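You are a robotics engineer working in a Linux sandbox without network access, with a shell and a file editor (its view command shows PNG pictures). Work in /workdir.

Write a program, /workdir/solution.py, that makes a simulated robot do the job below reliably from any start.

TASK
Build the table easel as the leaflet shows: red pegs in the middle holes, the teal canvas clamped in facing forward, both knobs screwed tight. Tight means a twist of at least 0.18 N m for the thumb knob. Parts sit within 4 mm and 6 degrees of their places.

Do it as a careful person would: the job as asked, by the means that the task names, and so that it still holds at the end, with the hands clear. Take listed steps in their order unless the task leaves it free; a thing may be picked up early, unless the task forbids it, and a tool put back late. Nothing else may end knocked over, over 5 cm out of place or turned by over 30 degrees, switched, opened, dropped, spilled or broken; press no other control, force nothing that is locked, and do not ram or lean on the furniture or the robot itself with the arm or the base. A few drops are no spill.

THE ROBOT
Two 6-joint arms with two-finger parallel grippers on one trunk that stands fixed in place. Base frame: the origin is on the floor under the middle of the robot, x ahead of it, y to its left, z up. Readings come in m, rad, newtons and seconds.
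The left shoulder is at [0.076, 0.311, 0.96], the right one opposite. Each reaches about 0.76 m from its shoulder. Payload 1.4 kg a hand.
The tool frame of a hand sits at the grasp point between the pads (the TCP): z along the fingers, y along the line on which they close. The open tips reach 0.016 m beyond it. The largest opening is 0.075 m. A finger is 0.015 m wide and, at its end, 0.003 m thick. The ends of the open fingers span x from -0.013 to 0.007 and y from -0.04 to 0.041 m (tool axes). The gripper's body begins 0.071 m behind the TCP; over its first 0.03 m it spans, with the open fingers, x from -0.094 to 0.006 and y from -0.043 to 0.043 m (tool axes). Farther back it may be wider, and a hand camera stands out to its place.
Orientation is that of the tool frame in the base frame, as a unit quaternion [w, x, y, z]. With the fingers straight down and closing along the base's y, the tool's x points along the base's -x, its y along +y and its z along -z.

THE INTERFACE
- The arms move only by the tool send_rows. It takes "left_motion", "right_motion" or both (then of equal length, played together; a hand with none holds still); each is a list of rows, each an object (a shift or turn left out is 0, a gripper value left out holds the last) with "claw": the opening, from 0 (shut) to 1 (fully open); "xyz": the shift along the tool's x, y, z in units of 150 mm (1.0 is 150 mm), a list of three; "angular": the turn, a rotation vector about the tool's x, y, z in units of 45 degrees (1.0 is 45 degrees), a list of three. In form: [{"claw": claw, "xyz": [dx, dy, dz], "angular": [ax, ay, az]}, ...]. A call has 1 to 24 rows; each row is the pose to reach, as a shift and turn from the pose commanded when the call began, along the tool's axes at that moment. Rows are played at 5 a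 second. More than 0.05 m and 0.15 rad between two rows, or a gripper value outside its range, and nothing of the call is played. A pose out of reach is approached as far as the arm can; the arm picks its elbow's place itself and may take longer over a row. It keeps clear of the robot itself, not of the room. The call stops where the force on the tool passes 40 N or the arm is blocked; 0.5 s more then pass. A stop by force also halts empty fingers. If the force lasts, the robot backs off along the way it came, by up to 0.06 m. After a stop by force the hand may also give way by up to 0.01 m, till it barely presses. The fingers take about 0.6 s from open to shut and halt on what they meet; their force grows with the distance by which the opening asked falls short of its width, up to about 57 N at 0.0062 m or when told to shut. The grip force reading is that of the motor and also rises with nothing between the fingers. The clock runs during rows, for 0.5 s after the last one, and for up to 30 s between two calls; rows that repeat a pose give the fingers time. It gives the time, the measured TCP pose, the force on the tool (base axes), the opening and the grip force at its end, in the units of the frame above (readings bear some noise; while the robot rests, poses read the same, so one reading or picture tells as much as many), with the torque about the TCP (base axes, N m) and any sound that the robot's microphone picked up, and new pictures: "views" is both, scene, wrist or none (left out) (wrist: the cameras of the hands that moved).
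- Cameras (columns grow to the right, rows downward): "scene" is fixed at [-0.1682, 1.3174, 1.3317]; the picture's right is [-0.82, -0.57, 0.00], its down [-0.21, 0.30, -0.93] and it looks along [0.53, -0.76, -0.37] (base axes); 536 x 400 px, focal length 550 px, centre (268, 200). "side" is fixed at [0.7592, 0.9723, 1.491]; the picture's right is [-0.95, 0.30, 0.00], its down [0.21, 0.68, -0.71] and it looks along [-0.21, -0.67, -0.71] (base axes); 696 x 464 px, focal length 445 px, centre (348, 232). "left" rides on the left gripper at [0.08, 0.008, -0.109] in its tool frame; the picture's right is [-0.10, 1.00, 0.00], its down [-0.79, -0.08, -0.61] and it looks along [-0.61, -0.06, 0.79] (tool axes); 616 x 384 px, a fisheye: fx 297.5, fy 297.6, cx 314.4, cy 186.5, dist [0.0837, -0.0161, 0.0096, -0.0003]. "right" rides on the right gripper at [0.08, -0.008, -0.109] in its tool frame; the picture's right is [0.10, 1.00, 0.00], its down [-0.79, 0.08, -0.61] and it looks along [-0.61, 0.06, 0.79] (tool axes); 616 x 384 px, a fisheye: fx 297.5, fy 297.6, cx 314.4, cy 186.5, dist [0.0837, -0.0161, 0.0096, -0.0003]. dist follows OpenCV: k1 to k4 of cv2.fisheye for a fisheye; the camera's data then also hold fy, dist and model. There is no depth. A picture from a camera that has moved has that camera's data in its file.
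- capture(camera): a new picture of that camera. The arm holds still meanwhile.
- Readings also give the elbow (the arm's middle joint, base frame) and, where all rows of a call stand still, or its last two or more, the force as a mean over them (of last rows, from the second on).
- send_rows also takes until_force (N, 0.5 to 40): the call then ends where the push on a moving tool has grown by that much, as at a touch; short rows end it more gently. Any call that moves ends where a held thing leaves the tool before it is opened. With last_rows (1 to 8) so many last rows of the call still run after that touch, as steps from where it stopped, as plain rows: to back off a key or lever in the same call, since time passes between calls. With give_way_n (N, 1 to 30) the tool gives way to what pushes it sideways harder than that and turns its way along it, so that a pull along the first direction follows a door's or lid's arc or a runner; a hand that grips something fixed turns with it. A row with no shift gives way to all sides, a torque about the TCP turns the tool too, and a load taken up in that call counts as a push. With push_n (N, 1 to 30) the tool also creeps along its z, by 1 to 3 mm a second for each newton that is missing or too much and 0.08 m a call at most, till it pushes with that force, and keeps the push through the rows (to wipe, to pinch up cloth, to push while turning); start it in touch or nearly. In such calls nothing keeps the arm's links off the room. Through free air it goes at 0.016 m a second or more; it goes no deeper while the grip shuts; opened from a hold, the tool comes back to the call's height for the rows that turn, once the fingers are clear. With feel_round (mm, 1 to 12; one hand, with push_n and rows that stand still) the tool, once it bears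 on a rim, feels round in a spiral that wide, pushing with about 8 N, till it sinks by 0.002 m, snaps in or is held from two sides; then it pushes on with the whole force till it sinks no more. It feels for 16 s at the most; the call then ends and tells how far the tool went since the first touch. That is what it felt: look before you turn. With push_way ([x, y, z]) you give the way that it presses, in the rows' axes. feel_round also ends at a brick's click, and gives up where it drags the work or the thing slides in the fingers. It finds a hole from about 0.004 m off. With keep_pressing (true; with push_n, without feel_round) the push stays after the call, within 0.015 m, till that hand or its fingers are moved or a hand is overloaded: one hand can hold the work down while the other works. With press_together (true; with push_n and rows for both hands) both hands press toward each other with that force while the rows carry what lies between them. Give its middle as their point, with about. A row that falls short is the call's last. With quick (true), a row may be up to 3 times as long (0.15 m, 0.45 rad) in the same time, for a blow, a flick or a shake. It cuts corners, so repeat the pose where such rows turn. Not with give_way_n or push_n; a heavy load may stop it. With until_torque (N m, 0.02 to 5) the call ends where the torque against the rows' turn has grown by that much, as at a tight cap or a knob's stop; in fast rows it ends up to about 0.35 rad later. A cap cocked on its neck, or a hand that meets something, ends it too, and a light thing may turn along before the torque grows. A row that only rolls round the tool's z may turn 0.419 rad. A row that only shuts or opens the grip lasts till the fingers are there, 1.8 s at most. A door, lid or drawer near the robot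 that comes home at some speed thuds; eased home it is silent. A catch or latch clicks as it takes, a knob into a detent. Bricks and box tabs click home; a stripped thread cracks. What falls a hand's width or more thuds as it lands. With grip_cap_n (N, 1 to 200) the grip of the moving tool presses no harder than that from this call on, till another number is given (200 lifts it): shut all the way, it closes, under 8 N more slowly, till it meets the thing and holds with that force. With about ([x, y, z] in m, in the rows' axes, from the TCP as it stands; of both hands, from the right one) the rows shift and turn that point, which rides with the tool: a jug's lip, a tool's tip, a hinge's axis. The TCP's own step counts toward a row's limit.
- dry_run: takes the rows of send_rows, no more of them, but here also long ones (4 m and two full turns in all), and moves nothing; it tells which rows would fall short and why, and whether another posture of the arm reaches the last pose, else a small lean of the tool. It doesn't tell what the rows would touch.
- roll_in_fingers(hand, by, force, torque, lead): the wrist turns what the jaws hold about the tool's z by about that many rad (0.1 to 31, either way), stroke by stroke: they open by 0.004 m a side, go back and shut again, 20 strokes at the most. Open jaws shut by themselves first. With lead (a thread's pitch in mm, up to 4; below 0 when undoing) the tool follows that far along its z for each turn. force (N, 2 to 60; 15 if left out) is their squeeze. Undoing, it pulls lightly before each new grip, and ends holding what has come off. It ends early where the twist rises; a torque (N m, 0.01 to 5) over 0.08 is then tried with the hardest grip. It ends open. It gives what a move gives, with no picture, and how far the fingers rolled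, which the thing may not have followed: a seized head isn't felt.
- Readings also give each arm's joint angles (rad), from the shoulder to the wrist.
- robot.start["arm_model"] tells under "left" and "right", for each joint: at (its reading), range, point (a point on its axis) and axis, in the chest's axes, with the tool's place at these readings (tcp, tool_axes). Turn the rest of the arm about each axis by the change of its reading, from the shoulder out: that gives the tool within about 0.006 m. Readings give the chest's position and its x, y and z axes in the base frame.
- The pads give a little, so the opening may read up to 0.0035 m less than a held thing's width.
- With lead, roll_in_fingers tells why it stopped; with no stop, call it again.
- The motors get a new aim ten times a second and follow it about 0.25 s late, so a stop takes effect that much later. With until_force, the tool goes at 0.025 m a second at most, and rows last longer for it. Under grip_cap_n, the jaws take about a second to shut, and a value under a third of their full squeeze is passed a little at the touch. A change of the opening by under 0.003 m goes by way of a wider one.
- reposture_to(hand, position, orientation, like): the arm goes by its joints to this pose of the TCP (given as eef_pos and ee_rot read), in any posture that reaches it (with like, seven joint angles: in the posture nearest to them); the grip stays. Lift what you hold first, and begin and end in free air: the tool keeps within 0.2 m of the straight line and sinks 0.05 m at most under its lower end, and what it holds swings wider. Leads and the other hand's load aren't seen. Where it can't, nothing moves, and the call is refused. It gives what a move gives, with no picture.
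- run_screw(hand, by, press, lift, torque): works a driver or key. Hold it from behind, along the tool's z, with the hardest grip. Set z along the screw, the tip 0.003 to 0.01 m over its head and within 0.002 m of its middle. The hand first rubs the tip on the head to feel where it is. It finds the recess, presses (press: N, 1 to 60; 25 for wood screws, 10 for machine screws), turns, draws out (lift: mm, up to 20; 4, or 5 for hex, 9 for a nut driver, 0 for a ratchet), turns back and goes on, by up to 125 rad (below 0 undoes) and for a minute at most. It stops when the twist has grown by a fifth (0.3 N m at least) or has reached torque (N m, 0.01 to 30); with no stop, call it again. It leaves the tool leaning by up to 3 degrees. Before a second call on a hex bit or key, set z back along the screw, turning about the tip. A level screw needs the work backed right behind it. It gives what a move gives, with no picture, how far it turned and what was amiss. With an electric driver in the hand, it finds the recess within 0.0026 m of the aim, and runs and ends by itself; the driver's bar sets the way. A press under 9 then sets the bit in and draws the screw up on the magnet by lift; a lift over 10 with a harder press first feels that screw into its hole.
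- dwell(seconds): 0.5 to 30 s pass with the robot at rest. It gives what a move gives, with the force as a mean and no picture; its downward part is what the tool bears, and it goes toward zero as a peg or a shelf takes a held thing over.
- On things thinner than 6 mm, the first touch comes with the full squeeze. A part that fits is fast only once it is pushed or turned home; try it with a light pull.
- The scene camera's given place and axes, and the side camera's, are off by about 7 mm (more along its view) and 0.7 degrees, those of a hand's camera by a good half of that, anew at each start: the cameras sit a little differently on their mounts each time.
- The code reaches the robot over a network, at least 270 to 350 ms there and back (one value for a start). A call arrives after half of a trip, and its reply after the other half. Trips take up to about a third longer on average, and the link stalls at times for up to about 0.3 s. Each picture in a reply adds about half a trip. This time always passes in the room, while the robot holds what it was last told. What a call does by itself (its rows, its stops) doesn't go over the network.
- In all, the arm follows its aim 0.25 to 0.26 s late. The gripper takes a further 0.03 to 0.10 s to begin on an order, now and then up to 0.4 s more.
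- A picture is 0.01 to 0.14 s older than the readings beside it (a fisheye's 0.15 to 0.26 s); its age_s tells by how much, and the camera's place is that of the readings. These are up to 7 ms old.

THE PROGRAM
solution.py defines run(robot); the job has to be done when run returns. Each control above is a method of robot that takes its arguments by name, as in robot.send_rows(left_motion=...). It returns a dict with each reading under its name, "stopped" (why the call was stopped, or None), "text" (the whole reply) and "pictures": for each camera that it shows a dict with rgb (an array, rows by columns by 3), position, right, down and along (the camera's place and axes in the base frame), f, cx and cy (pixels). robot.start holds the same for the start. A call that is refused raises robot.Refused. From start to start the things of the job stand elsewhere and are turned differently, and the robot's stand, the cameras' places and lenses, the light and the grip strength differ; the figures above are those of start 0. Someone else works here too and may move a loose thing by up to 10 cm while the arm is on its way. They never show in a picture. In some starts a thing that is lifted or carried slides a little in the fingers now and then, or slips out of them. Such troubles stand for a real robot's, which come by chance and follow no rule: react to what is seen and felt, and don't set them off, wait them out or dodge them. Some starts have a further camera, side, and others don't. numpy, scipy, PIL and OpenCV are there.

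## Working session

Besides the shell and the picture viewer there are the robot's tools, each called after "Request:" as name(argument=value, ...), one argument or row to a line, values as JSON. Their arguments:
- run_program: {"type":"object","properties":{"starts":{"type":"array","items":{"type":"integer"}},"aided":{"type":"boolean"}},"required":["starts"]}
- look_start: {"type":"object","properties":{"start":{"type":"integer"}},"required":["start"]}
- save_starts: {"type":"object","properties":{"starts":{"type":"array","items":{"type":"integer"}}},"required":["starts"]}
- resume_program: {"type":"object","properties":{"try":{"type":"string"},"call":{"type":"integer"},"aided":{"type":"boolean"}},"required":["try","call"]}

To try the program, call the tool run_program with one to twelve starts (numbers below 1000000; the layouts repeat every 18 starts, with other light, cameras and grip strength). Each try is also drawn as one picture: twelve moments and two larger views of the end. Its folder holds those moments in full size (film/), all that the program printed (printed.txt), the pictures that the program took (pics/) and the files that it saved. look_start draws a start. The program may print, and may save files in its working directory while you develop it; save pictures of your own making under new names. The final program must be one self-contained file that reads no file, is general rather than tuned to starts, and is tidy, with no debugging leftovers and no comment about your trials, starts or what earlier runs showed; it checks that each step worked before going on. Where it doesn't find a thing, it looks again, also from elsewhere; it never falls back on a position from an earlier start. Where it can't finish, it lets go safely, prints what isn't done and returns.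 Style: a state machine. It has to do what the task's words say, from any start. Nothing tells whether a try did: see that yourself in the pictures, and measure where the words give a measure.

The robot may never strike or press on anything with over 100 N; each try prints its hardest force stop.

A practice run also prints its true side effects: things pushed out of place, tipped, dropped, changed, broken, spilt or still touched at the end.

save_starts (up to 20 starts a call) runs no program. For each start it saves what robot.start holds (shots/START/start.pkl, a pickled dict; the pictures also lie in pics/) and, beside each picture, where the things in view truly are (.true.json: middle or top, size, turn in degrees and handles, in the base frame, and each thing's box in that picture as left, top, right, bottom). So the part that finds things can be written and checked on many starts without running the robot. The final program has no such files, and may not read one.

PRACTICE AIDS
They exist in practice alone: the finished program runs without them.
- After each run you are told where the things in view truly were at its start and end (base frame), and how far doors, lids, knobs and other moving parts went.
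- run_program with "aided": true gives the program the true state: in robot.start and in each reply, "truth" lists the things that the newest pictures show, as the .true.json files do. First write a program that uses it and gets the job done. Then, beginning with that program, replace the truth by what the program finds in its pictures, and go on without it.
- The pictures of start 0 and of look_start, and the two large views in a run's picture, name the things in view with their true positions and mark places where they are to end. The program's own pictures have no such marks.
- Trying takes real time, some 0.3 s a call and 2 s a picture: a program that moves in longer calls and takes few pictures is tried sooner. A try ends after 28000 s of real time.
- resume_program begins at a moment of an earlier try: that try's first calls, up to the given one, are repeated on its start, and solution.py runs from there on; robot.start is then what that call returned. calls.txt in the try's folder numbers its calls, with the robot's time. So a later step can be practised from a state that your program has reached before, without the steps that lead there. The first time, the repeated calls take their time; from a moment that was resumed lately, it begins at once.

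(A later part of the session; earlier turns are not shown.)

```bash
cd /workdir && cat src/f_motion.py; cat src/c_parts.py
```

```text
from e_belief import *

# ---------------------------------------------------------------- keeping clear

FAR = 0.03
TRAVEL_GAP = 0.018
LINK_RADIUS = 0.042


class Trouble(Exception):
    """A step did not work; the text says what was seen or felt."""


class Stopped(Trouble):
    """A move ended early: on a force, on a torque or because the arm was blocked."""


class Unsuited(Trouble):
    """The easel does not stand well for a step."""


def link_balls(places, ways):
    """Centres of balls that cover an arm: upper arm, bent forearm, wrist and the motor that stands out from it."""
    shares, hump = np.linspace(0, 1, 6)[:, None], vec(0, 0.1, 0.13, 0.09, 0.045, 0)[:, None]
    upper, fore = (places[..., k, None, :] * (1 - shares) + places[..., k + 1, None, :] * shares for k in (1, 2))
    fore = fore + hump * np.cross(places[..., 3:4, :] - places[..., 2:3, :], ways[..., 2:3, :])
    wrist = places[..., 4:5, :] + vec(0, 0.067)[:, None] * ways[..., 4:5, :]
    return np.concatenate([upper[..., 1:5, :], fore, wrist], -2)


def lowest(shape, poses):
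    """How far the shape keeps above the table at each pose."""
    return (poses[:, 2, :3] @ shape.corners.T).min(1) + poses[:, 2, 3] - TABLE_Z


def hand_gaps(poses, opening, obstacles, on_table=False):
    """The least gap, up to FAR, of a hand at each of these poses. With on_table, the fingertips
    may come down to the table."""
    fingers = jaws(round(opening * 1000))
    gaps = [lowest(PALM, poses), lowest(CAMERA, poses), np.full(len(poses), FAR)]
    tips = lowest(fingers, poses)
    gaps.append(np.where(tips > -0.0015, FAR, tips) if on_table else tips)
    gaps += [shape_gap(shape, poses, still, T, FAR)
             for shape in (fingers, PALM, CAMERA) for still, T in obstacles]
    return np.min(gaps, axis=0)


class Room:
    """What an arm has to keep clear of, with its opening and its load as (shape, pose in the
    tool)."""

    def __init__(self, arm, opening, obstacles, load=None, other=None):
        self.arm, self.opening, self.load = arm, opening, load
        self.obstacles, self.other = list(obstacles), other

    def gaps(self, Q, on_table=False):
        """The least gap, up to FAR, at each of these joint readings. With on_table, the
        fingertips and the load may come down to the table."""
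        poses, *joints = self.arm.links(np.atleast_2d(Q))
        balls, trunk = link_balls(*joints), [(TRUNK, np.eye(4))]
        gaps = [hand_gaps(poses, self.opening, self.obstacles + trunk, on_table)]
        moving = [(shape, poses) for shape in (jaws(round(self.opening * 1000)), PALM, CAMERA)]
        if self.load:
            shape, where = self.load[0], poses @ self.load[1]
            moving.append((shape, where))
            gaps += [shape_gap(shape, where, still, T, FAR) for still, T in self.obstacles + trunk]
            gaps += [] if on_table else [lowest(shape, where)]
        for still, T in self.obstacles:
            gaps.append(still.gap(apply(inv(T), balls), FAR + LINK_RADIUS).min(1) - LINK_RADIUS)
        if self.other:
            gaps += self.gaps_to_other_arm(moving, balls)
        return np.min(gaps, axis=0)

    def gaps_to_other_arm(self, moving, balls):
        extra = 0.012
        T, *joints = self.other.links(self.other.q)
        theirs, reach = link_balls(*joints), FAR + LINK_RADIUS + extra
        gaps = [np.linalg.norm(balls[:, :, None] - theirs, axis=3).min((1, 2)) - 2 * LINK_RADIUS]
        for shape, where in moving:
            local = (theirs - where[:, None, :3, 3]) @ where[:, :3, :3]
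            gaps.append(shape.gap(local, reach).min(1) - LINK_RADIUS)
        for still in (jaws(round(self.other.opening * 1000)), PALM, CAMERA):
            gaps.append(still.gap(apply(inv(T), balls), reach).min(1) - LINK_RADIUS)
            gaps += [shape_gap(shape, where, still, T, FAR + extra) for shape, where in moving]
        return [gap - extra for gap in gaps]

    def route(self, start, goal, random, patience):
        """Waypoints of a clear way between two postures, or None. Two trees of ways grow from
        the ends; near the ends, the way may be as tight as they are."""
        ends, widening = np.minimum(self.gaps([start, goal]) - 0.002, TRAVEL_GAP), 0.25

        def advance(a, b):
            """How far from a toward b the way is clear."""
            Q = np.linspace(a, b, 2 + int(joint_way(a, b) / 0.010))
            needed = np.minimum(np.minimum(ends[0] + widening * joint_way(Q, start),
                                           ends[1] + widening * joint_way(Q, goal)), TRAVEL_GAP)
            for first in range(1, len(Q), 16):
                tight = np.flatnonzero(self.gaps(Q[first:first + 16]) < needed[first:first + 16])
                if len(tight):
                    return Q[max(first + tight[0] - 2, 0)]
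            return b

        if advance(start, goal) is goal:
            return [start, goal]
        trees = [[start]], [[goal]]
        for attempt in range(patience):
            mine, theirs = trees[attempt % 2], trees[1 - attempt % 2]
            widening = 0.25 / (1 + attempt / 40)
            way = mine[random.integers(len(mine)) * (random.random() < 0.7)]
            via = advance(way[-1], self.waypoint(way[-1], theirs[0][0], attempt, random))
            if joint_way(via, way[-1]) < 0.015:
                continue
            mine.append(way + [via])
            for rest in (theirs[0], min(theirs, key=lambda w: joint_way(w[-1], via)))[len(theirs) == 1:]:
                if advance(via, rest[-1]) is rest[-1]:
                    way = mine[-1] + rest[::-1]
                    way, k = way[::-1] if attempt % 2 else way, 1
                    while k < len(way) - 1:
                        if advance(way[k - 1], way[k + 1]) is way[k + 1]:
                            del way[k]
                        else:
                            k += 1
                    return way
        return None

    def waypoint(self, near, far, attempt, random):
        """A posture worth trying on the way: raised, drawn back, and more random as attempts fail."""
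        wild = min(attempt / 60, 1) * random.random()
        q = near + random.uniform(0, 0.6) ** 2 * (far - near) * (random.random() > wild)
        T = forward(self.arm.hand, q + random.normal(0, 0.02 + 0.3 * wild ** 2, 6))
        inward = unit((arm_base(self.arm.hand) - T[:3, 3]) * vec(1, 1, 0))
        T = moved(T, random.uniform(0, 0.4) ** 2 * EZ + random.uniform(0, 0.33) ** 2 * inward
                  - random.uniform(0, 0.3) ** 2 * T[:3, 2] + random.normal(0, 0.06 * wild, 3))
        return np.clip(inverse(self.arm.hand, T)[0], JOINT_LOW + vec(1, 1, 3, 1, 1, 1) / 10, JOINT_HIGH - 0.1)


def joint_way(a, b):
    """About how far the hand's farthest point travels between two postures."""
    return np.linalg.norm((a - b) * vec(0.55, 0.5, 0.4, 0.28, 0.22, 0.14), axis=-1)


# ---------------------------------------------------------------- moving the arms

# How far a joint's command has to lead before friction lets the joint follow.
STICTION = vec(4, 17, 13, 13, 10, 7) * 1e-3
SHAKE = STICTION * vec(1, 1, -1, 1, 1, 1)
STIFFNESS = vec(80, 80, 80, 10, 10, 10)
DROOP = vec(0, 1.5, 3.3, -1, 0, 0) * 1e-3
WEIGHT = {"upright": 0.4, "ledge": 1.1, "canvas": 0.6, "clamp": 0.5, "rail": 0.2}


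def tool_reading(reply, hand):
    w, x, y, z = reply[hand + "_ee_rot"]
    return pose(Rotation.from_quat([x, y, z, w]).as_matrix(), reply[hand + "_eef_pos"])


def give(arm, Q, force, point):
    """By how much the commands must lead the joints for a point of the tool to exert this force."""
    T, places, ways = arm.links(Q)
    levers = (T[..., :3, :] @ np.r_[point, 1])[..., None, :] - places
    return (ways * np.cross(levers, force)).sum(-1) / STIFFNESS


def shaken(Q, strength):
    """These postures with a small shake added, which keeps the joints from sticking."""
    return Q + (strength * (-1) ** np.arange(len(Q)))[:, None] * SHAKE


class Driver:
    """Moves the arms and takes pictures, and keeps the belief's readings up to date."""

    def __init__(self, robot):
        self.robot, start = robot, robot.start
        self.belief = Belief({hand: inv(tool_reading(start, hand)) @ camera_pose(start["pictures"][hand])
                              for hand in HANDS})
        self.arms = self.belief.arms
        self.read(start)
        for hand, arm in self.arms.items():
            arm.command, arm.lens = tool_reading(start, hand), Lens(start["pictures"][hand])
            arm.aim = arm.q

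    def other(self, arm):
        return next(a for a in self.arms.values() if a is not arm)

    def read(self, reply):
        self.reply = reply
        for hand, arm in self.arms.items():
            self.belief.arm_moved(arm, inverse(hand, tool_reading(reply, hand))[0])
            arm.opening = reply[hand + "_opening"]
            arm.force = np.array(reply[hand + "_contact_force"], float)
        return reply

    def picture(self, arm):
        shot = self.robot.capture(camera=arm.hand)["pictures"][arm.hand]
        view = View(self.arms, arm.hand, shot)
        arm.table_colour = view.table_colour
        return view

    def room(self, arm, opening=None):
        """The arm's surroundings as they are believed to be now."""
        held = self.belief.held(arm)
        return Room(arm, arm.opening if opening is None else opening, self.belief.placed(without=[held]),
                    held and (held.shape, held.local), self.other(arm))

    def send(self, arm, poses, opening=None, **options):
        """Command these poses, one per row."""
        for first in range(0, len(poses), 24):
            rows = []
            for T in poses[first:first + 24]:
                step = inv(arm.command) @ T
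                rows.append({"xyz": (step[:3, 3] / 0.15).tolist(),
                             "angular": (rotvec(step) / (np.pi / 4)).tolist()})
                if opening is not None:
                    rows[-1]["claw"] = float(np.clip(opening / FULL_OPENING, 0, 1))
            reply = self.read(self.robot.send_rows(**{arm.hand + "_motion": rows}, **options))
            arm.command = T
            held = self.belief.held(arm)
            stop = reply["stopped"] or "out of reach" in reply["text"] and "the arm fell short of its way"
            if stop:
                self.resume(arm, reply)
            if held and opening is None and arm.opening < 0.004:
                raise Trouble(f"the jaws are empty: the {held.kind} has slipped out")
            if stop:
                raise Stopped(stop.split(";")[0])
        return reply

    def resume(self, arm, reply):
        """After a call that ended where it liked, command the pose at which the tool rests."""
        arm.command, arm.aim = tool_reading(reply, arm.hand), arm.q
        try:
            self.read(self.robot.reposture_to(hand=arm.hand, position=list(reply[arm.hand + "_eef_pos"]),
                                              orientation=list(reply[arm.hand + "_ee_rot"])))
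        except self.robot.Refused:
            pass

    def play(self, arm, Q, **options):
        """Command these joint readings, one per row; steps that are too long are divided."""
        Q, held = np.array(Q) + arm.bias - DROOP, self.belief.held(arm)
        if held:
            Q += give(arm, Q, WEIGHT.get(held.kind, 0.0) * EZ, apply(held.local, held.shape.middle))
        Q = np.clip(Q, JOINT_LOW - 0.02, JOINT_HIGH + 0.02)
        poses, last = [], arm.command
        for T in forward(arm.hand, Q):
            distance, angle = apart(last, T)
            n = 1 + int(max(distance / 0.048, angle / 0.145))
            poses += [blend(last, T, (k + 1) / n) for k in range(n)]
            last = T
        return self.send(arm, poses, **options)

    def paced(self, arm, way, speed):
        """Postures along these waypoints, one per row, at up to this speed and gently at the ends."""
        Q = np.vstack([np.linspace(a, b, 2 + int(joint_way(a, b) / 0.004)) for a, b in zip(way, way[1:])])
        T = forward(arm.hand, Q)
        cosines = (np.einsum("nij,nij->n", T[1:, :3, :3], T[:-1, :3, :3]) - 1) / 2
        rows = np.max([np.linalg.norm(np.diff(T[:, :3, 3], axis=0), axis=1) / (0.2 * speed),
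                       np.arccos(np.clip(cosines, -1, 1)) / min(0.13, speed),
                       np.abs(np.diff(Q[:, 2])) / np.clip(0.15 * Q[1:, 2], 0.04, 0.2)], axis=0)
        rows = np.r_[0, np.cumsum(rows + 1e-9)]
        n = int(rows[-1] + 2.5)
        steps = np.minimum(np.minimum(np.arange(1, n + 1), np.arange(n, 0, -1)) / 2.5, 1)
        at = np.cumsum(steps) / steps.sum() * rows[-1]
        return np.column_stack([np.interp(at, rows, joint) for joint in Q.T])

    def follow(self, arm, way, speed, **options):
        """Go along the waypoints, leading each joint by its friction."""
        Q = self.paced(arm, way, speed)
        lead, leads = np.zeros(6), []
        for step in np.diff(np.vstack([way[0], Q]), axis=0):
            lead = np.clip(lead + 4 * step, -0.7 * STICTION, 0.7 * STICTION)
            leads.append(lead)
        arm.aim = way[-1]
        return self.play(arm, np.vstack([Q + leads, Q[-1] + lead]), **options)

    def travel(self, arm, goal, speed=0.2, opening=None, patience=400):
        """Go to a posture along a clear way. If the arm is stopped, it steps back and tries
        once more, slowly."""
        widest = None if opening is None else max(opening, arm.opening)
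        for last_try in (False, True):
            way = self.room(arm, opening=widest).route(arm.q, goal, self.belief.random, patience)
            if way is None:
                raise Trouble(f"no clear way for the {arm.hand} arm")
            arm.bias, arm.rests = np.zeros(6), 0
            try:
                self.follow(arm, way, 0.08 if last_try else speed, opening=opening)
                return
            except Stopped:
                Q = np.vstack([way[0], self.paced(arm, way, 0.1)])
                here = np.argmin(joint_way(Q, arm.q))
                self.follow(arm, [arm.q, *Q[max(here - 4, 0):here + 1][::-1]], 0.08)
                if last_try:
                    raise

    def straight(self, arm, start, goal, count=None):
        """Postures that take the tool along a straight line."""
        count = count or 2 + int(apart(start, goal)[0] / 0.01)
        return arm.solve(np.array([blend(start, goal, s) for s in np.linspace(0, 1, count)]))[0]

    def line(self, arm, goal, speed=0.06, **options):
        return self.follow(arm, self.straight(arm, arm.tool(), goal), speed, **options)

    def glide(self, arm, goal, step=0.002, shake=1.3, push=None, **options):
        """Go straight to the goal in small, shaken steps, so that friction leaves little of a
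        miss. push is a force and the point of the tool that is to exert it."""
        start = arm.tool(arm.aim)
        distance, angle = apart(start, goal)
        Q = self.straight(arm, start, goal, 2 + int(max(distance / step, angle / 0.02)))[1:]
        arm.aim, tail = Q[-1], shake * vec(1, 1, 0.9, 0.75, 0.55, 0)
        Q = shaken(np.vstack([Q, np.tile(Q[-1], (6, 1))]), np.r_[np.full(len(Q), shake), tail])
        return self.play(arm, Q + (give(arm, Q, *push) if push else 0), **options)

    def hover(self, arm, goal, step=0.004):
        """Glide to a goal in free air, and make up from then on for the sag that shows there."""
        self.glide(arm, goal, step)
        arm.rests = min(arm.rests + 1, 4)
        arm.bias = arm.bias + (arm.aim - arm.q) / (arm.rests + 0.7)

    def relax(self, arm):
        """Stop pressing on whatever the tool touches."""
        arm.aim = arm.q
        self.play(arm, [arm.q, arm.q])

    def jaws_to(self, arm, opening, **options):
        return self.send(arm, [arm.command] * 2, opening, **options)
from b_shapes import *

# ---------------------------------------------------------------- the parts, in metres

TABLE_Z = 0.74
LEAN = rad(12)
POST_X = 0.05
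POST_LENGTH, STUD_END, MIDDLE_HOLE = 0.2455, 0.267, 0.070
MORTISE_DEPTH = 0.0378
CUP_X, CANVAS_X = 0.106, 0.076

# The top of the foot's cross bar, with z along the uprights and y to the back.
BAR = shift(0, -0.0132, 0.0548) @ turn(EX, -LEAN)
ON_SIDE = turn(EX, np.pi / 2)
BOTH = (-1, 1)

SHAPES = {
    "foot": Shape(
        [slab(0.028, 0.205, 0, 0.034, x=s * 0.099) for s in BOTH]
        + [slab(0.174, 0.030, 0.007, 0.027, y=0.0776), apply(BAR, slab(0.170, 0.038, -0.044, 0))],
        [(apply(BAR, oblong(0.0204, 0.0144, 0, s * POST_X)), BAR[:3, 2]) for s in BOTH]),
    "upright": Shape(
        [slab(0.020, 0.014, 0, 0.234),
         np.vstack([oblong(0.020, 0.014, 0.234), oblong(0.012, 0.0075, POST_LENGTH)]),
         turned((0.0026, POST_LENGTH), (0.0026, STUD_END - 0.003), (0.0008, STUD_END))],
        [(apply(shift(0, 0, MIDDLE_HOLE + k * 0.02) @ ON_SIDE, circle(0.0033, s * 0.007, sides=12)),
          -s * EY) for s in BOTH for k in (-1, 0, 1)]),
    "peg": Shape([turned((0.007, 0), (0.007, 0.016)),
                  turned((0.0015, -0.02), (0.0029, -0.016), (0.0029, 0))]),
    "ledge": Shape(
        [slab(0.262, 0.058, 0, 0.014), slab(0.152, 0.005, 0.014, 0.020, y=-0.020)],
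        [(oblong(0.0213, 0.015, 0.014, s * POST_X, 0.014), EZ) for s in BOTH]
        + [(circle(0.0165, 0.014, s * CUP_X, -0.001, 32), EZ) for s in BOTH]),
    "canvas": Shape([slab(2 * CANVAS_X, 0.016, 0, 0.102)]),
    "clamp": Shape(
        [slab(0.140, 0.048, 0.004, 0.017), slab(0.140, 0.005, 0, 0.004, y=-0.0215)],
        [(oblong(0.021, 0.015, 0.017, s * POST_X, 0.009), EZ) for s in BOTH]),
    "rail": Shape([slab(0.140, 0.022, 0, 0.012)],
                  [(circle(0.0036, 0.012, s * POST_X, 0, 12), EZ) for s in BOTH]),
    "knob": Shape([turned((0.0078, 0), (0.0078, 0.005)),
                   turned((0.0136, 0.005), (0.0136, 0.0175), (0.009, 0.0193), (0.003, 0.020))]),
    "cup": Shape([turned((0.0135, 0), (0.0157, 0.003), (0.0157, 0.013)),
                  turned((0.019, 0.013), (0.019, 0.028))], plain_above=0.02),
    "peg block": Shape([slab(0.084, 0.032, 0, 0.026)]),
    "canvas block": Shape([slab(0.176, 0.060, 0, 0.026)]),
    "leaflet": Shape([[(s * 0.21, y, z) for s in BOTH
                       for y, z in ((-0.0965, 0), (0.045, 0.265), (0.048, 0.263), (-0.093, 0))]]),
}
PAINTING = Shape([slab(0.1504, 0.0002, 0.0008, 0.1012, y=-0.008)])

# How each part lies on the table, and the turns about its z axis that leave it the same.
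LYING = {kind: np.eye(4) for kind in SHAPES}
LYING.update(upright=shift(0, 0, 0.007) @ ON_SIDE, peg=shift(0, 0, 0.007) @ ON_SIDE)
SYMMETRY = {"upright": 2, "rail": 2, "peg": 24, "knob": 24, "cup": 24}
SPINS = {kind: np.array([turn(EZ, 2 * np.pi * k / SYMMETRY.get(kind, 1))
                         for k in range(SYMMETRY.get(kind, 1))]) for kind in SHAPES}
ROUND = ("peg", "knob", "cup")


class Place:
    """Where a part belongs, in the foot's frame. It goes in along its own -z, and first meets
    the easel at the distance entry from there."""

    def __init__(self, kind, x, y, z, entry, turned_by=np.eye(4)):
        self.kind, self.entry = kind, entry
        self.local = BAR @ shift(x, y, z - MORTISE_DEPTH) @ turned_by
        self.body, self.done = None, False


def leaflet_steps():
    """The places in the leaflet's order, step by step."""
    shelf = MIDDLE_HOLE + 0.021
    return [[Place("upright", s * POST_X, 0, 0, MORTISE_DEPTH) for s in BOTH],
            [Place("peg", s * POST_X, -0.007, MIDDLE_HOLE, 0.020, ON_SIDE) for s in BOTH],
            [Place("ledge", 0, -0.014, shelf - 0.014, STUD_END - shelf + 0.014)],
            [Place("canvas", 0, -0.016, shelf, 0.006)],
            [Place("clamp", 0, -0.009, shelf + 0.098, STUD_END - shelf - 0.098)],
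            [Place("rail", 0, 0, POST_LENGTH, STUD_END - POST_LENGTH)],
            [Place("knob", s * POST_X, 0, POST_LENGTH + 0.012, STUD_END - POST_LENGTH - 0.012)
             for s in BOTH],
            [Place("cup", s * CUP_X, -0.015, shelf - 0.014, 0.014) for s in BOTH]]


# A finger by its cross-sections: level along the tool's z, thickness, back edge.
FINGER_LEVELS = ((0.0154, 0.0024, -0.0067), (-0.0117, 0.0073, -0.0266),
                 (-0.0494, 0.023, -0.084), (-0.063, 0.0231, -0.098))
FINGER_FRONT, FULL_OPENING = 0.006, 0.0749


def finger_shape(side):
    a, b, c, d = (np.array([(x, y, z) for x in (FINGER_FRONT, back) for y in (0, side * thick)])
                  for z, thick, back in FINGER_LEVELS)
    return Shape([np.vstack([a, b]), np.vstack([b, c, d])], crease=np.pi)


FINGERS = {side: finger_shape(side) for side in BOTH}
PALM = Shape([box(-0.094, 0.007, -0.045, 0.045, -0.105, -0.067),
              turned((0.033, -0.20), (0.033, -0.105))[::2] + vec(-0.044, 0, 0)])
CAMERA = Shape([np.vstack([box(0.076, 0.088, -0.024, 0.024, -0.142, -0.093),
                           box(0.065, 0.103, -0.024, 0.024, -0.128, -0.109)]),
                box(-0.02, 0.07, -0.014, 0.014, -0.132, -0.110)])
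TRUNK = Shape([box(-0.12, 0.155, -0.40, 0.40, 0.80, 0.95)])


@functools.cache
def jaws(opening):
    """Both fingers as one shape, at an opening in whole millimetres."""
    return Shape([solid.corners + s * opening / 2000 * EY
                  for s in BOTH for solid in FINGERS[s].solids], crease=np.pi)
```

```bash
cd /workdir && cat dev.py | head -150; cat f.sh; cat exp/dev.py exp/job.py exp/stop2.py
```

```text
# offline helpers that work with the real modules
import sys; sys.path.insert(0,'/workdir/src')
from lg import *
import glob,os
import re
for _f in sorted(glob.glob('/workdir/src/*.py')): exec(compile(re.sub(r'^from [a-z]_\w+ import \*','',open(_f).read(),flags=re.M),_f,'exec'))
from truth import things
import time
import time as _time
KIND={'easel foot':'foot','easel upright':'upright','stop peg':'peg','palette cup':'cup','easel ledge':'ledge','teal canvas':'canvas','canvas clamp':'clamp','head rail':'rail','thumb knob':'knob','peg block':'peg block','canvas block':'canvas block','easel leaflet':'leaflet'}
def true_pose(x):
    c=x['centre'];y=rad(x['yaw']);k=KIND[x['name']]
    if k=='upright': return flat(c[0],c[1],0.747,y)@turn(EX,-np.pi/2)@shift(0,0,-0.1335)
    if k=='peg': return flat(*c,y)@turn(EX,PEGSIGN*rad(x['tilt']))@shift(0,0,0.002)
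    return flat(c[0],c[1],x['foot_top_z'][0],y)
PEGSIGN=-1
def pic(p): return {**p,'rgb':img(p)[:,:,::-1]} if 'png' in p else p
def overlay(B,view,s=2,bodies=None,box=None,gamma=0.75,fingers=False,none=False):
    im=cv2.resize((255*(view.image[:,:,::-1]/255).clip(0,1)**gamma).astype(np.uint8),None,fx=s,fy=s,interpolation=cv2.INTER_CUBIC)
    C=B.camera(view); eye=C[:3,3]
    items=[(b.shape,b.pose,B.scenery(view,b)) for b in (bodies or B.bodies)]
    if none: items=[]
    if fingers: items+=[(sh,T,[]) for sh,T in B.arms[view.hand].gripper()]
    for sh,T,oth in items:
        k,P,_,_=sh.edges_seen_from(apply(inv(T),eye)); P=P[~sh.hides(apply(inv(T),eye),sh.points[k],-0.0003)]; P=apply(T,P); P=P[~hidden(eye,P,oth,0)]
        Pc=apply(inv(C),P); Pc=Pc[Pc[:,2]>0.01]
        for u in (view.project(Pc)+.5)*s-.5:
            if 0<=u[0]<im.shape[1]-1 and 0<=u[1]<im.shape[0]-1: cv2.circle(im,(int(round(u[0])),int(round(u[1]))),1 if s>2.5 else 0,(255,255,0),-1)
    if box: im=im[int(box[1]*s):int(box[3]*s),int(box[0]*s):int(box[2]*s)]
    return im
def start_belief(r):
    B=Belief({h:inv(meas(r,h))@camera_pose(r['pictures'][h]) for h in HANDS})
    for h in HANDS: B.arms[h].q=inverse(h,meas(r,h))[0]
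    return B
def view_of(B,h,p):
    a=B.arms[h]; v=View(B.arms,h,pic(p)); a.table_colour=v.table_colour; return v
exec(open('/workdir/exp/dev.py').read())
import functools
@functools.lru_cache(3)
def looks(run):
    """(call index, hand, picture, belief after the look)"""
    out=[]; last=None
    for name,kw,r in load(run):
        if name=='capture': last=(kw['camera'],r['pictures'][kw['camera']])
        if name=='note' and kw['what']=='state' and last: out.append((r[0],*last,r[1])); last=None
    return out
def scene_at(item):
    n,h,p,st=item; B=thaw(st); return B,view_of(B,h,p)
def film(run,calls,s=1.25,cols=2,out='tmp/a.png',box=None,raw=False):
    ims=[]
    for it in looks(run):
        if it[0] in calls:
            B,v=scene_at(it); bx=box[it[0]] if isinstance(box,dict) else box
            im=np.ascontiguousarray(overlay(B,v,s,box=bx,none=raw))
            cv2.putText(im,'%d %s'%(it[0],it[1]),(5,20),0,0.6,(0,255,255),2); ims.append(im)
    sheet(ims,cols,out)
def closeups(runs,kind,point,size=0.03,n=6,px=300,out='tmp/a.png',cols=6,cond=None,lines=True,gamma=0.75):
    """the nearest unhidden views of a point of a part, as virtual pinhole crops"""
    C_=[]
    for run in runs:
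        for it in looks(run):
            B=thaw(it[3]); a=B.arms[it[1]]; v=a.lens; C=a.tool()@a.camera_in_tool()
            for b in B.all(kind):
                P=apply(b.pose,point); c=apply(inv(C),P)
                if c[2]<0.02 or not v.inside(v.project(c),25) or hidden(C[:3,3],P[None],[(o.shape,o.pose) for o in B.bodies if o is not b],0.003)[0]: continue
                d=unit(apply(inv(b.pose),C[:3,3])-point)
                if cond and not cond(b,d): continue
                C_.append((norm(c),d,run,it,B.bodies.index(b)))
    C_.sort(key=lambda x:x[0]); ch=[]
    for c in C_:
        if all(norm(c[1]-o[1])>0.2 for o in ch): ch.append(c)
    ims=[]
    for dist,d,run,it,k in ch[:n]:
        B,v=scene_at(it); b=B.bodies[k]; C=B.camera(v); eye=C[:3,3]; P=apply(b.pose,point)
        F=frame(eye,P-eye,-b.pose[:3,2] if abs(d[2])<0.9 else b.pose[:3,1]); u=(np.arange(px)-px/2+.5)/px*size
        G=np.dstack([*np.meshgrid(u,u),np.full((px,px),dist)])
        im=sample(np.array(pic(it[2])['rgb'],np.float32),v.project(apply(inv(C)@F,G)),cv2.INTER_LANCZOS4); im=np.ascontiguousarray((255*(im[:,:,::-1]/255).clip(0,1)**gamma).astype(np.uint8))
        if lines:
            kk,Q,_,_=b.shape.edges_seen_from(apply(inv(b.pose),eye)); Q=Q[~b.shape.hides(apply(inv(b.pose),eye),b.shape.points[kk],-0.0003)]; Q=apply(inv(F)@b.pose,Q)
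            for x,y in Q[:,:2]/Q[:,2:]*dist/size*px+px/2: cv2.circle(im,(int(x),int(y)),1,(255,255,0),-1)
        cv2.putText(im,'%s %d d%.0f'%(run[5:],it[0],dist*1e3),(3,12),0,0.4,(0,255,255)); ims.append(im)
    sheet(ims,cols,out)
Arm.recent={}
def jobs(run): return [r for name,kw,r in load(run) if name=='note' and kw['what']=='job']
def job_at(run,call,state=None):
    it=[j for j in jobs(run) if j[0]==call and state in (None,j[1])][-1]; return thaw(it[2])
def job_from(B):
    J=Job.__new__(Job); J.hands=Hands.__new__(Hands); J.belief=J.hands.belief=B; J.planner=J.hands.planner=Planner(B); J.arms=J.hands.arms=B.arms
    J.steps=leaflet_steps(); J.places=sum(J.steps,[]); J.place=J.places[0]; J.count=collections.Counter(); J.shunned=[]; J.keep_out=[]; J.obstacle=None; return J
#!/bin/bash
grep -v "^ adv\|^seen\|^lined\|^ in\|  slid \|opening\|grip miss\|in hand\|turned\|^released\|entered\|== CHOOSE\|misplacement\|== CHECK\|  look \|cand \|teal\|^ ring" $@
import pickle, time as _time, os, traceback
KIND={'easel foot':'foot','easel upright':'upright','stop peg':'peg','palette cup':'cup','easel ledge':'ledge','teal canvas':'canvas','canvas clamp':'clamp','head rail':'rail','thumb knob':'knob','peg block':'peg block','canvas block':'canvas block','easel leaflet':'leaflet'}
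def true_pose(x):
    c=x['centre'];y=rad(x['yaw']);k=KIND[x['name']]
    if k=='upright': return flat(c[0],c[1],0.747,y)@turn(EX,-np.pi/2)@shift(0,0,-0.1335)@turn(EZ,np.pi)
    if k=='peg': return flat(*c,y)@turn(EX,rad(x['tilt']))@shift(0,0,0.002)
    return flat(c[0],c[1],x['foot_top_z'][0],y)
def down(h,p,tilt,roll=0.0,yaw=0.0):
    d=np.array(p)-arm_base(h); a=np.arctan2(d[1],d[0])+rad(yaw)
    return pose(rotation(EZ*a)@rotation(-EY*rad(tilt))@TOOL_DOWN@rotation(EZ*rad(roll)),p)
def run(robot):
    R=Logged(robot)
    np.set_printoptions(precision=1,suppress=True,linewidth=200,formatter={'float':lambda x:'%6.1f'%x})
    try: main(R)
    except Exception as e: print(traceback.format_exc()); say("FAILED",repr(e))
    finally: R.dump()
#STATE
import io
class _P(pickle.Pickler):
    def persistent_id(self,o):
        if isinstance(o,Shape): return next((('shape',k) for k,v in SHAPES.items() if v is o),None)
        if isinstance(o,View): return ('none',0)
        if type(o).__name__=='Logged': return ('robot',0)
        if isinstance(o,type) and o.__name__ in globals() and globals()[o.__name__] is o: return ('class',o.__name__)
class _U(pickle.Unpickler):
    robot=None
    def persistent_load(self,p): return {'shape':lambda:SHAPES[p[1]],'robot':lambda:self.robot,'class':lambda:globals()[p[1]],'none':lambda:None}[p[0]]()
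def freeze(o): f=io.BytesIO(); _P(f).dump(o); return f.getvalue()
def thaw(b,R=None): u=_U(io.BytesIO(b)); u.robot=R; return u.load()
def save_state(R,D,name):
    open('ck_%s.pkl'%name,'wb').write(freeze((R.calls,D))); print('CK',name,'call',R.calls)
def load_state(R,path):
    R.calls,D=thaw(open('/workdir/runs/'+path+'.pkl','rb').read(),R); return D
def show(F): return ' '.join('%s %.2f/%d'%(b.kind[:3],f.quality,f.lines) for b,f in F.items() if f.lines>4)
def delta(A,B_):
    E=inv(A)@B_; return np.r_[E[:3,3]*1e3,np.degrees(rotvec(E))]
def tr(r,name): return [(x['centre'],x['yaw'],x['tilt']) for x in r.get('truth',[]) if KIND[x['name']]==name]
_out=None
def print(*a,**k):
    global _out
    import builtins
    if not os.getcwd().startswith("/workdir/runs") and "start" not in os.getcwd(): return builtins.print(*a,**k)
    _out=_out or open("log.txt","w"); builtins.print(*a,file=_out,flush=True)
def say(*a):
    import builtins; builtins.print(*a); print(*a)
def _seen(self,arm,view,fits):
    self.last_arm=arm
    print('  look',arm.hand[0],self.robot.calls,show(fits)); self.robot.note('state',(self.robot.calls,freeze(self.belief)))
Hands.seen=_seen
def _note(self,state):
    print('==',state.name,self.place.kind,self.places.index(self.place),'call',self.robot.calls,'t %.0f'%self.hands.reply['time_s'],'cpu %.0f'%_time.process_time())
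    if state in (State.FETCH,State.ARRANGE,State.SWEEP,State.SEARCH,State.RECOVER,State.CHECK,State.TIGHTEN,State.TIDY,State.CLEAR,State.PUT_DOWN) and not type(self.robot).__name__=='Mock':
        self.robot.note('job',(self.robot.calls,state.name,freeze(self)))
    if STOP(self,state): raise SystemExit
def _explain(self,e):
    import builtins
    builtins.print('T%d %s %s: %s'%(self.robot.calls,self.place.kind,type(e).__name__,e)) if not type(self.robot).__name__=='Mock' else 0
    if not isinstance(e,Trouble): print(traceback.format_exc())
    else: print('   at',' < '.join('%s:%d'%(f.name,f.lineno) for f in traceback.extract_tb(e.__traceback__)[:0:-1]))
Job.note=_note; Job.explain=_explain
STOP=lambda job,state: False
def main(R):
    J=Job(R)
    try: J.run()
    except SystemExit: pass
    say('end: t %.0f'%J.hands.reply['time_s'],'done',sum(p.done for p in J.places),'of',len(J.places),'cpu %.0f'%_time.process_time(),'rss %.0f'%(__import__('resource').getrusage(0).ru_maxrss/1e3))
_T0=_time.time()
STOP=lambda job,state: _time.time()-_T0>7200 or sum(v for k,v in job.count.items() if k[0]=='troubles')>14
```

```bash
cd /workdir && cat src/e_belief.py
```

```text
from d_vision import *

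# ---------------------------------------------------------------- what is believed about arms and parts

# Standard deviations of an arm's unknowns. Its joints truly stand off their readings by an offset,
# a gain, a sag under gravity and a play that changes with every move; its camera and its fingers
# sit a little off their places.
ARM_DOUBT = np.concatenate([
    vec(15, 30, 35, 45, 25, 30), vec(8, 10, 14, 10, 5, 4), vec(0, 2, 4, 12, 15, 12),
    vec(3.5, 2.5, 2.5, 3, 3, 3), vec(3, 3, 5, 12, 12, 12), vec(1, 1, 1, 6, 6, 6)]) * 1e-3
OFFSET, GAIN, SAG, PLAY, MOUNT, TIP = (slice(6 * k, 6 * k + 6) for k in range(6))
USUAL_JOINTS = vec(0, 0.6, 1.7, 0.5, 0, 0)
PLAY_KEPT = vec(0.75, 1, 1, 1, 0.97, 0.97)
MOST_BODIES = 17

PAINT = {"foot": ("wood",), "upright": ("wood",), "ledge": ("wood",), "rail": ("wood",),
         "clamp": ("maroon",), "peg": ("red",), "knob": ("black",), "cup": ("steel", "black"),
         "canvas": ("teal", "linen"), "peg block": ("brown",), "canvas block": ("brown",),
         "leaflet": ("white",)}


def nudge(v):
    return pose(rotation(v[3:]), v[:3])


def lever(T, pivot):
    """Turns a small motion in the frame T into one of the pivot, along the base's axes."""
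    R = T[:3, :3]
    return np.block([[R, np.cross(R.T, pivot - T[:3, 3]).T], [np.zeros((3, 3)), R]])


def fit_floor(camera, shape, T):
    """The covariance of the error that all of a shape's edges in one picture share."""
    ray = apply(T, shape.middle) - camera[:3, 3]
    across = 1e-4 + 8e-4 * norm(ray) + 3e-3 * norm(ray) ** 2
    floor = np.diag(np.repeat([across, 1e-3 + across / shape.radius / 2], 3) ** 2)
    floor[:3, :3] += np.outer(ray, ray) * (across / shape.radius / 2) ** 2
    return floor


def hand_shapes(opening, T):
    return [(jaws(round(opening * 1000)), T), (PALM, T @ shift(0, 0, 0.004))]


def gravity_torques(hand, q):
    T, places, ways = forward(hand, q, True)
    weights = ((12, places[..., 1:3, :].mean(-2)), (9, places[..., 2:4, :].mean(-2)),
               (5, places[..., 4, :]), (7, T[..., :3, :] @ vec(-0.04, 0, -0.1, 1)))
    torques = np.zeros(np.shape(q))
    for (weight, centre), last in zip(weights, (2, 3, 4, 6)):
        arm = np.cross(centre[..., None, :] - places, -weight * EZ)
        torques[..., :last] += (ways * arm).sum(-1)[..., :last]
    return torques - vec(0, 6, 3, 0, 0, 0)


class Arm:
    """An arm's readings, its last command and its errors as far as they are known."""

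    def __init__(self, hand, first, mount):
        self.hand, self.mount = hand, mount
        self.slots = slice(first, first + len(ARM_DOUBT))
        self.errors = np.zeros(len(ARM_DOUBT))
        self.q, self.opening, self.force = np.zeros(6), FULL_OPENING, np.zeros(3)
        self.table_colour = USUAL_TABLE_COLOUR
        self.command, self.aim, self.lens = np.eye(4), self.q, None
        self.bias, self.rests, self.recent = np.zeros(6), 0, {}

    def terms(self, q):
        return np.ones(6), q - USUAL_JOINTS, gravity_torques(self.hand, q), np.ones(6)

    def joint_errors(self, q):
        return sum(self.errors[part] * term
                   for part, term in zip((OFFSET, GAIN, SAG, PLAY), self.terms(q)))

    def links(self, q):
        T, places, ways = forward(self.hand, q + self.joint_errors(q), True)
        return T @ nudge(self.errors[TIP]), places, ways

    def tool(self, q=None):
        """Where the tool truly is at these readings."""
        q = self.q if q is None else q
        key = q.tobytes() + self.errors.tobytes()
        if key not in self.recent:
            self.recent = {**dict(list(self.recent.items())[-20:]), key: self.links(q)[0]}
        return self.recent[key]

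    def camera_in_tool(self):
        return self.mount @ nudge(self.errors[MOUNT])

    def solve(self, T):
        """The readings at which the tool is truly at T, and the room that the joints have there."""
        true, bend = inverse(self.hand, T @ inv(nudge(self.errors[TIP])))
        q = true - self.joint_errors(true - self.errors[OFFSET])
        return q, joint_room(q, bend)

    def jacobian(self, pivot, with_mount):
        """How a point of the tool (or of the camera) moves with this arm's errors."""
        T, places, ways = self.links(self.q)
        joints = np.vstack([np.cross(ways, pivot - places).T, ways.T])
        return np.hstack([joints * term for term in self.terms(self.q)]
                         + [lever(T @ self.camera_in_tool(), pivot) * with_mount, lever(T, pivot)])

    def gripper(self):
        return hand_shapes(self.opening, self.tool())


class Body:
    """A thing in the room: on the table (no parent), in a hand (an Arm) or on another body.
    missed counts the pictures in a row that should have shown it and did not."""

    def __init__(self, kind, slots, T):
        self.kind, self.shape, self.slots = kind, SHAPES[kind], slots
        self.parent, self.local, self.missed = None, T, 0
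        self.home = self.last_rest = T

    @property
    def pose(self):
        return frame_of(self.parent) @ self.local

    @property
    def middle(self):
        return apply(self.pose, self.shape.middle)

    def looks_from(self, eye):
        """The shape and the colours to go by; from in front, those of the canvas's painted face."""
        if self.kind == "canvas" and unit(eye - self.middle) @ self.pose[:3, 1] < -0.25:
            return PAINTING, ("teal",)
        return self.shape, PAINT[self.kind]


def frame_of(parent):
    if parent is None:
        return np.eye(4)
    return parent.tool() if isinstance(parent, Arm) else parent.pose


class Belief:
    """A Kalman filter over both arms' errors and the poses of all bodies."""

    def __init__(self, mounts):
        n = len(ARM_DOUBT)
        self.arms = {hand: Arm(hand, k * n, mounts[hand]) for k, hand in enumerate(HANDS)}
        self.bodies, self.table = [], None
        self.spread = np.zeros((2 * n + 6 * MOST_BODIES,) * 2)
        self.random = np.random.default_rng(0)
        for arm in self.arms.values():
            self.reset(arm.slots, np.diag(ARM_DOUBT ** 2))

    def reset(self, slots, spread):
        self.spread[slots, :] = self.spread[:, slots] = 0
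        self.spread[slots, slots] = spread

    def all(self, kind):
        return [body for body in self.bodies if body.kind == kind]

    def placed(self, without=()):
        """The bodies as (shape, pose), but for these and what they carry."""
        return [(body.shape, body.pose) for body in self.bodies
                if body not in without and (body.parent is None or body.parent not in without)]

    def held(self, arm):
        return next((body for body in self.bodies if body.parent is arm), None)

    def add(self, kind, T, doubt):
        self.bodies.append(self.suppose(kind, T, doubt, len(self.bodies)))
        return self.bodies[-1]

    def suppose(self, kind, T, doubt, number=MOST_BODIES - 1):
        """A body at T that is not counted among the known ones."""
        first = 2 * len(ARM_DOUBT) + 6 * number
        body = Body(kind, slice(first, first + 6), T)
        self.put(body, None, T, doubt)
        return body

    @contextlib.contextmanager
    def lacking(self, bodies):
        """For a while, leave these bodies and what they carry out of the known ones."""
        known = self.bodies
        self.bodies = [b for b in known if b not in bodies and b.parent not in bodies]
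        try:
            yield
        finally:
            self.bodies = known

    @property
    def foot(self):
        return self.all("foot")[0]

    def block_under(self, body):
        return next((block for block in self.bodies if body in self.riders(block)), None)

    def riders(self, body):
        """What stands in this block."""
        return [b for b in self.bodies if b.parent is None and body.kind == b.kind + " block"
                and b.pose[2, 2] > 0.9 and body.shape.depth(apply(inv(body.pose), b.pose[:3, 3])) < 0.004]

    def put(self, body, parent, T, doubt):
        """Start anew with the body at T, carried by the parent. See loosen for the doubt."""
        body.parent, body.local = parent, inv(frame_of(parent)) @ T
        body.last_rest = T if parent is None else body.last_rest
        self.reset(body.slots, 0)
        self.loosen(body, doubt)

    def loosen(self, body, doubt, axes=None):
        """Add doubt about a body's pose: three shifts and three turns about a frame's axes
        (the base's axes at the body's middle, unless a frame is given)."""
        axes = shift(*body.middle) if axes is None else axes
        A = np.linalg.solve(lever(body.pose, body.middle), lever(axes, body.middle))
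        A[5] *= body.kind not in ROUND
        self.spread[body.slots, body.slots] += A @ np.diag(np.square(doubt)) @ A.T

    def arm_moved(self, arm, q):
        way = np.abs(q - arm.q).max()
        arm.q = q
        if way > 0.002:
            kept = PLAY_KEPT * np.exp(-way / 0.6)
            play = slice(arm.slots.start + PLAY.start, arm.slots.start + PLAY.stop)
            arm.errors[PLAY] *= kept
            self.spread[play, :] *= kept[:, None]
            self.spread[:, play] *= kept
            self.spread[play, play] += np.diag((1 - kept ** 2) * ARM_DOUBT[PLAY] ** 2)

    def jacobian(self, thing, pivot, with_mount=False):
        """How a point that rides with a body or an arm moves with all the unknowns."""
        J = np.zeros((6, len(self.spread)))
        while isinstance(thing, Body):
            J[:, thing.slots] = lever(thing.pose, pivot)
            thing = thing.parent
        if thing is not None:
            J[:, thing.slots] = thing.jacobian(pivot, with_mount)
        return J

    def doubt_between(self, a, b, point):
        """The covariance of how a stands to b, at this point."""
        J = self.jacobian(a, point) - self.jacobian(b, point)
        return J @ self.spread @ J.T

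    def camera(self, view):
        arm = self.arms[view.hand]
        self.arm_moved(arm, view.q)
        return arm.tool() @ arm.camera_in_tool()

    def scenery(self, view, without=None):
        """Everything that may stand in the camera's way in a view, as (shape, pose)."""
        return [(body.shape, body.pose) for body in self.bodies if body is not without] + view.hands(self)

    def fit(self, view, body):
        camera = self.camera(view)
        J = self.jacobian(body, body.middle) - self.jacobian(self.arms[view.hand], body.middle, True)
        alike = [(other.shape, other.pose) for other in self.bodies
                 if other is not body and set(PAINT[other.kind]) & set(PAINT[body.kind])]
        floor, (shape, colours) = fit_floor(camera, body.shape, body.pose), body.looks_from(camera[:3, 3])
        fit = Fit(view, camera, shape, body.pose, colours, J @ self.spread @ J.T + floor,
                  self.scenery(view, body), alike, self.random)
        fit.jacobian, fit.floor = J, floor
        if "linen" in colours and fit.quality < 0.75:  # bare linen is as pale as the walls
            fit.quality = fit.evidence = fit.lines = 0.0
        return fit

    def learn(self, fit):
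        link = self.spread @ fit.jacobian.T
        spread = fit.jacobian @ link + fit.floor
        change = link @ np.linalg.solve(spread, fit.motion)
        self.spread -= link @ np.linalg.solve(np.eye(6) + fit.precision @ spread, fit.precision) @ link.T
        self.spread = (self.spread + self.spread.T) / 2
        for arm in self.arms.values():
            arm.errors += change[arm.slots]
        for body in self.bodies:
            body.local = body.local @ nudge(change[body.slots])

    def observe(self, view, bodies, needed=None):
        """Fit these bodies to the picture in turn and learn from the good fits; for the needed
        one, a fair fit will do."""
        fits = {}
        for body in bodies:
            fit = self.fit(view, body)
            if fit.quality < 0.75 and fit.lines > 12:
                before = self.spread.copy()
                self.unsettle(body)
                wider = self.fit(view, body)
                if wider.quality > max(GOOD_FIT, fit.quality + 0.15):
                    fit = wider
                else:
                    self.spread = before
            if fit.good or body is needed and fit.quality > FAIR_FIT:
                self.learn(fit)
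                body.missed = 0
            elif fit.lines > 15 and fit.quality < NO_FIT and (body is needed or body.parent is None):
                body.missed += 1
            fits[body] = fit
        return fits

    def unsettle(self, body):
        """Allow for the body having been pushed, or having slid in the fingers."""
        if body.parent is None:
            self.loosen(body, (0.006, 0.006, 0, 0, 0, 0.06))
        elif isinstance(body.parent, Arm):
            self.loosen(body, (0.004, 0.0005, 0.004, 0.02, 0.12, 0.02), body.parent.tool())
        else:
            self.loosen(body, (0.002, 0.002, 0.008, 0.04, 0.03, 0.01), body.pose)

    def seat_camera(self, view):
        """Learn from the open fingers' outlines how the camera sits on the hand."""
        arm = self.arms[view.hand]
        shape = jaws(round(arm.opening * 1000))
        camera, T = self.camera(view), arm.tool()
        pivot = apply(T, shape.middle)
        J = self.jacobian(arm, pivot) - self.jacobian(arm, pivot, True)
        floor = fit_floor(camera, shape, T)
        fit = Fit(view, camera, shape, T, ("black", "steel"), J @ self.spread @ J.T + floor,
                  [(PALM, T @ shift(0, 0, 0.012))], [], self.random)
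        fit.jacobian, fit.floor = J, floor
        if fit.quality > 0.5:
            self.learn(fit)
        return fit
```

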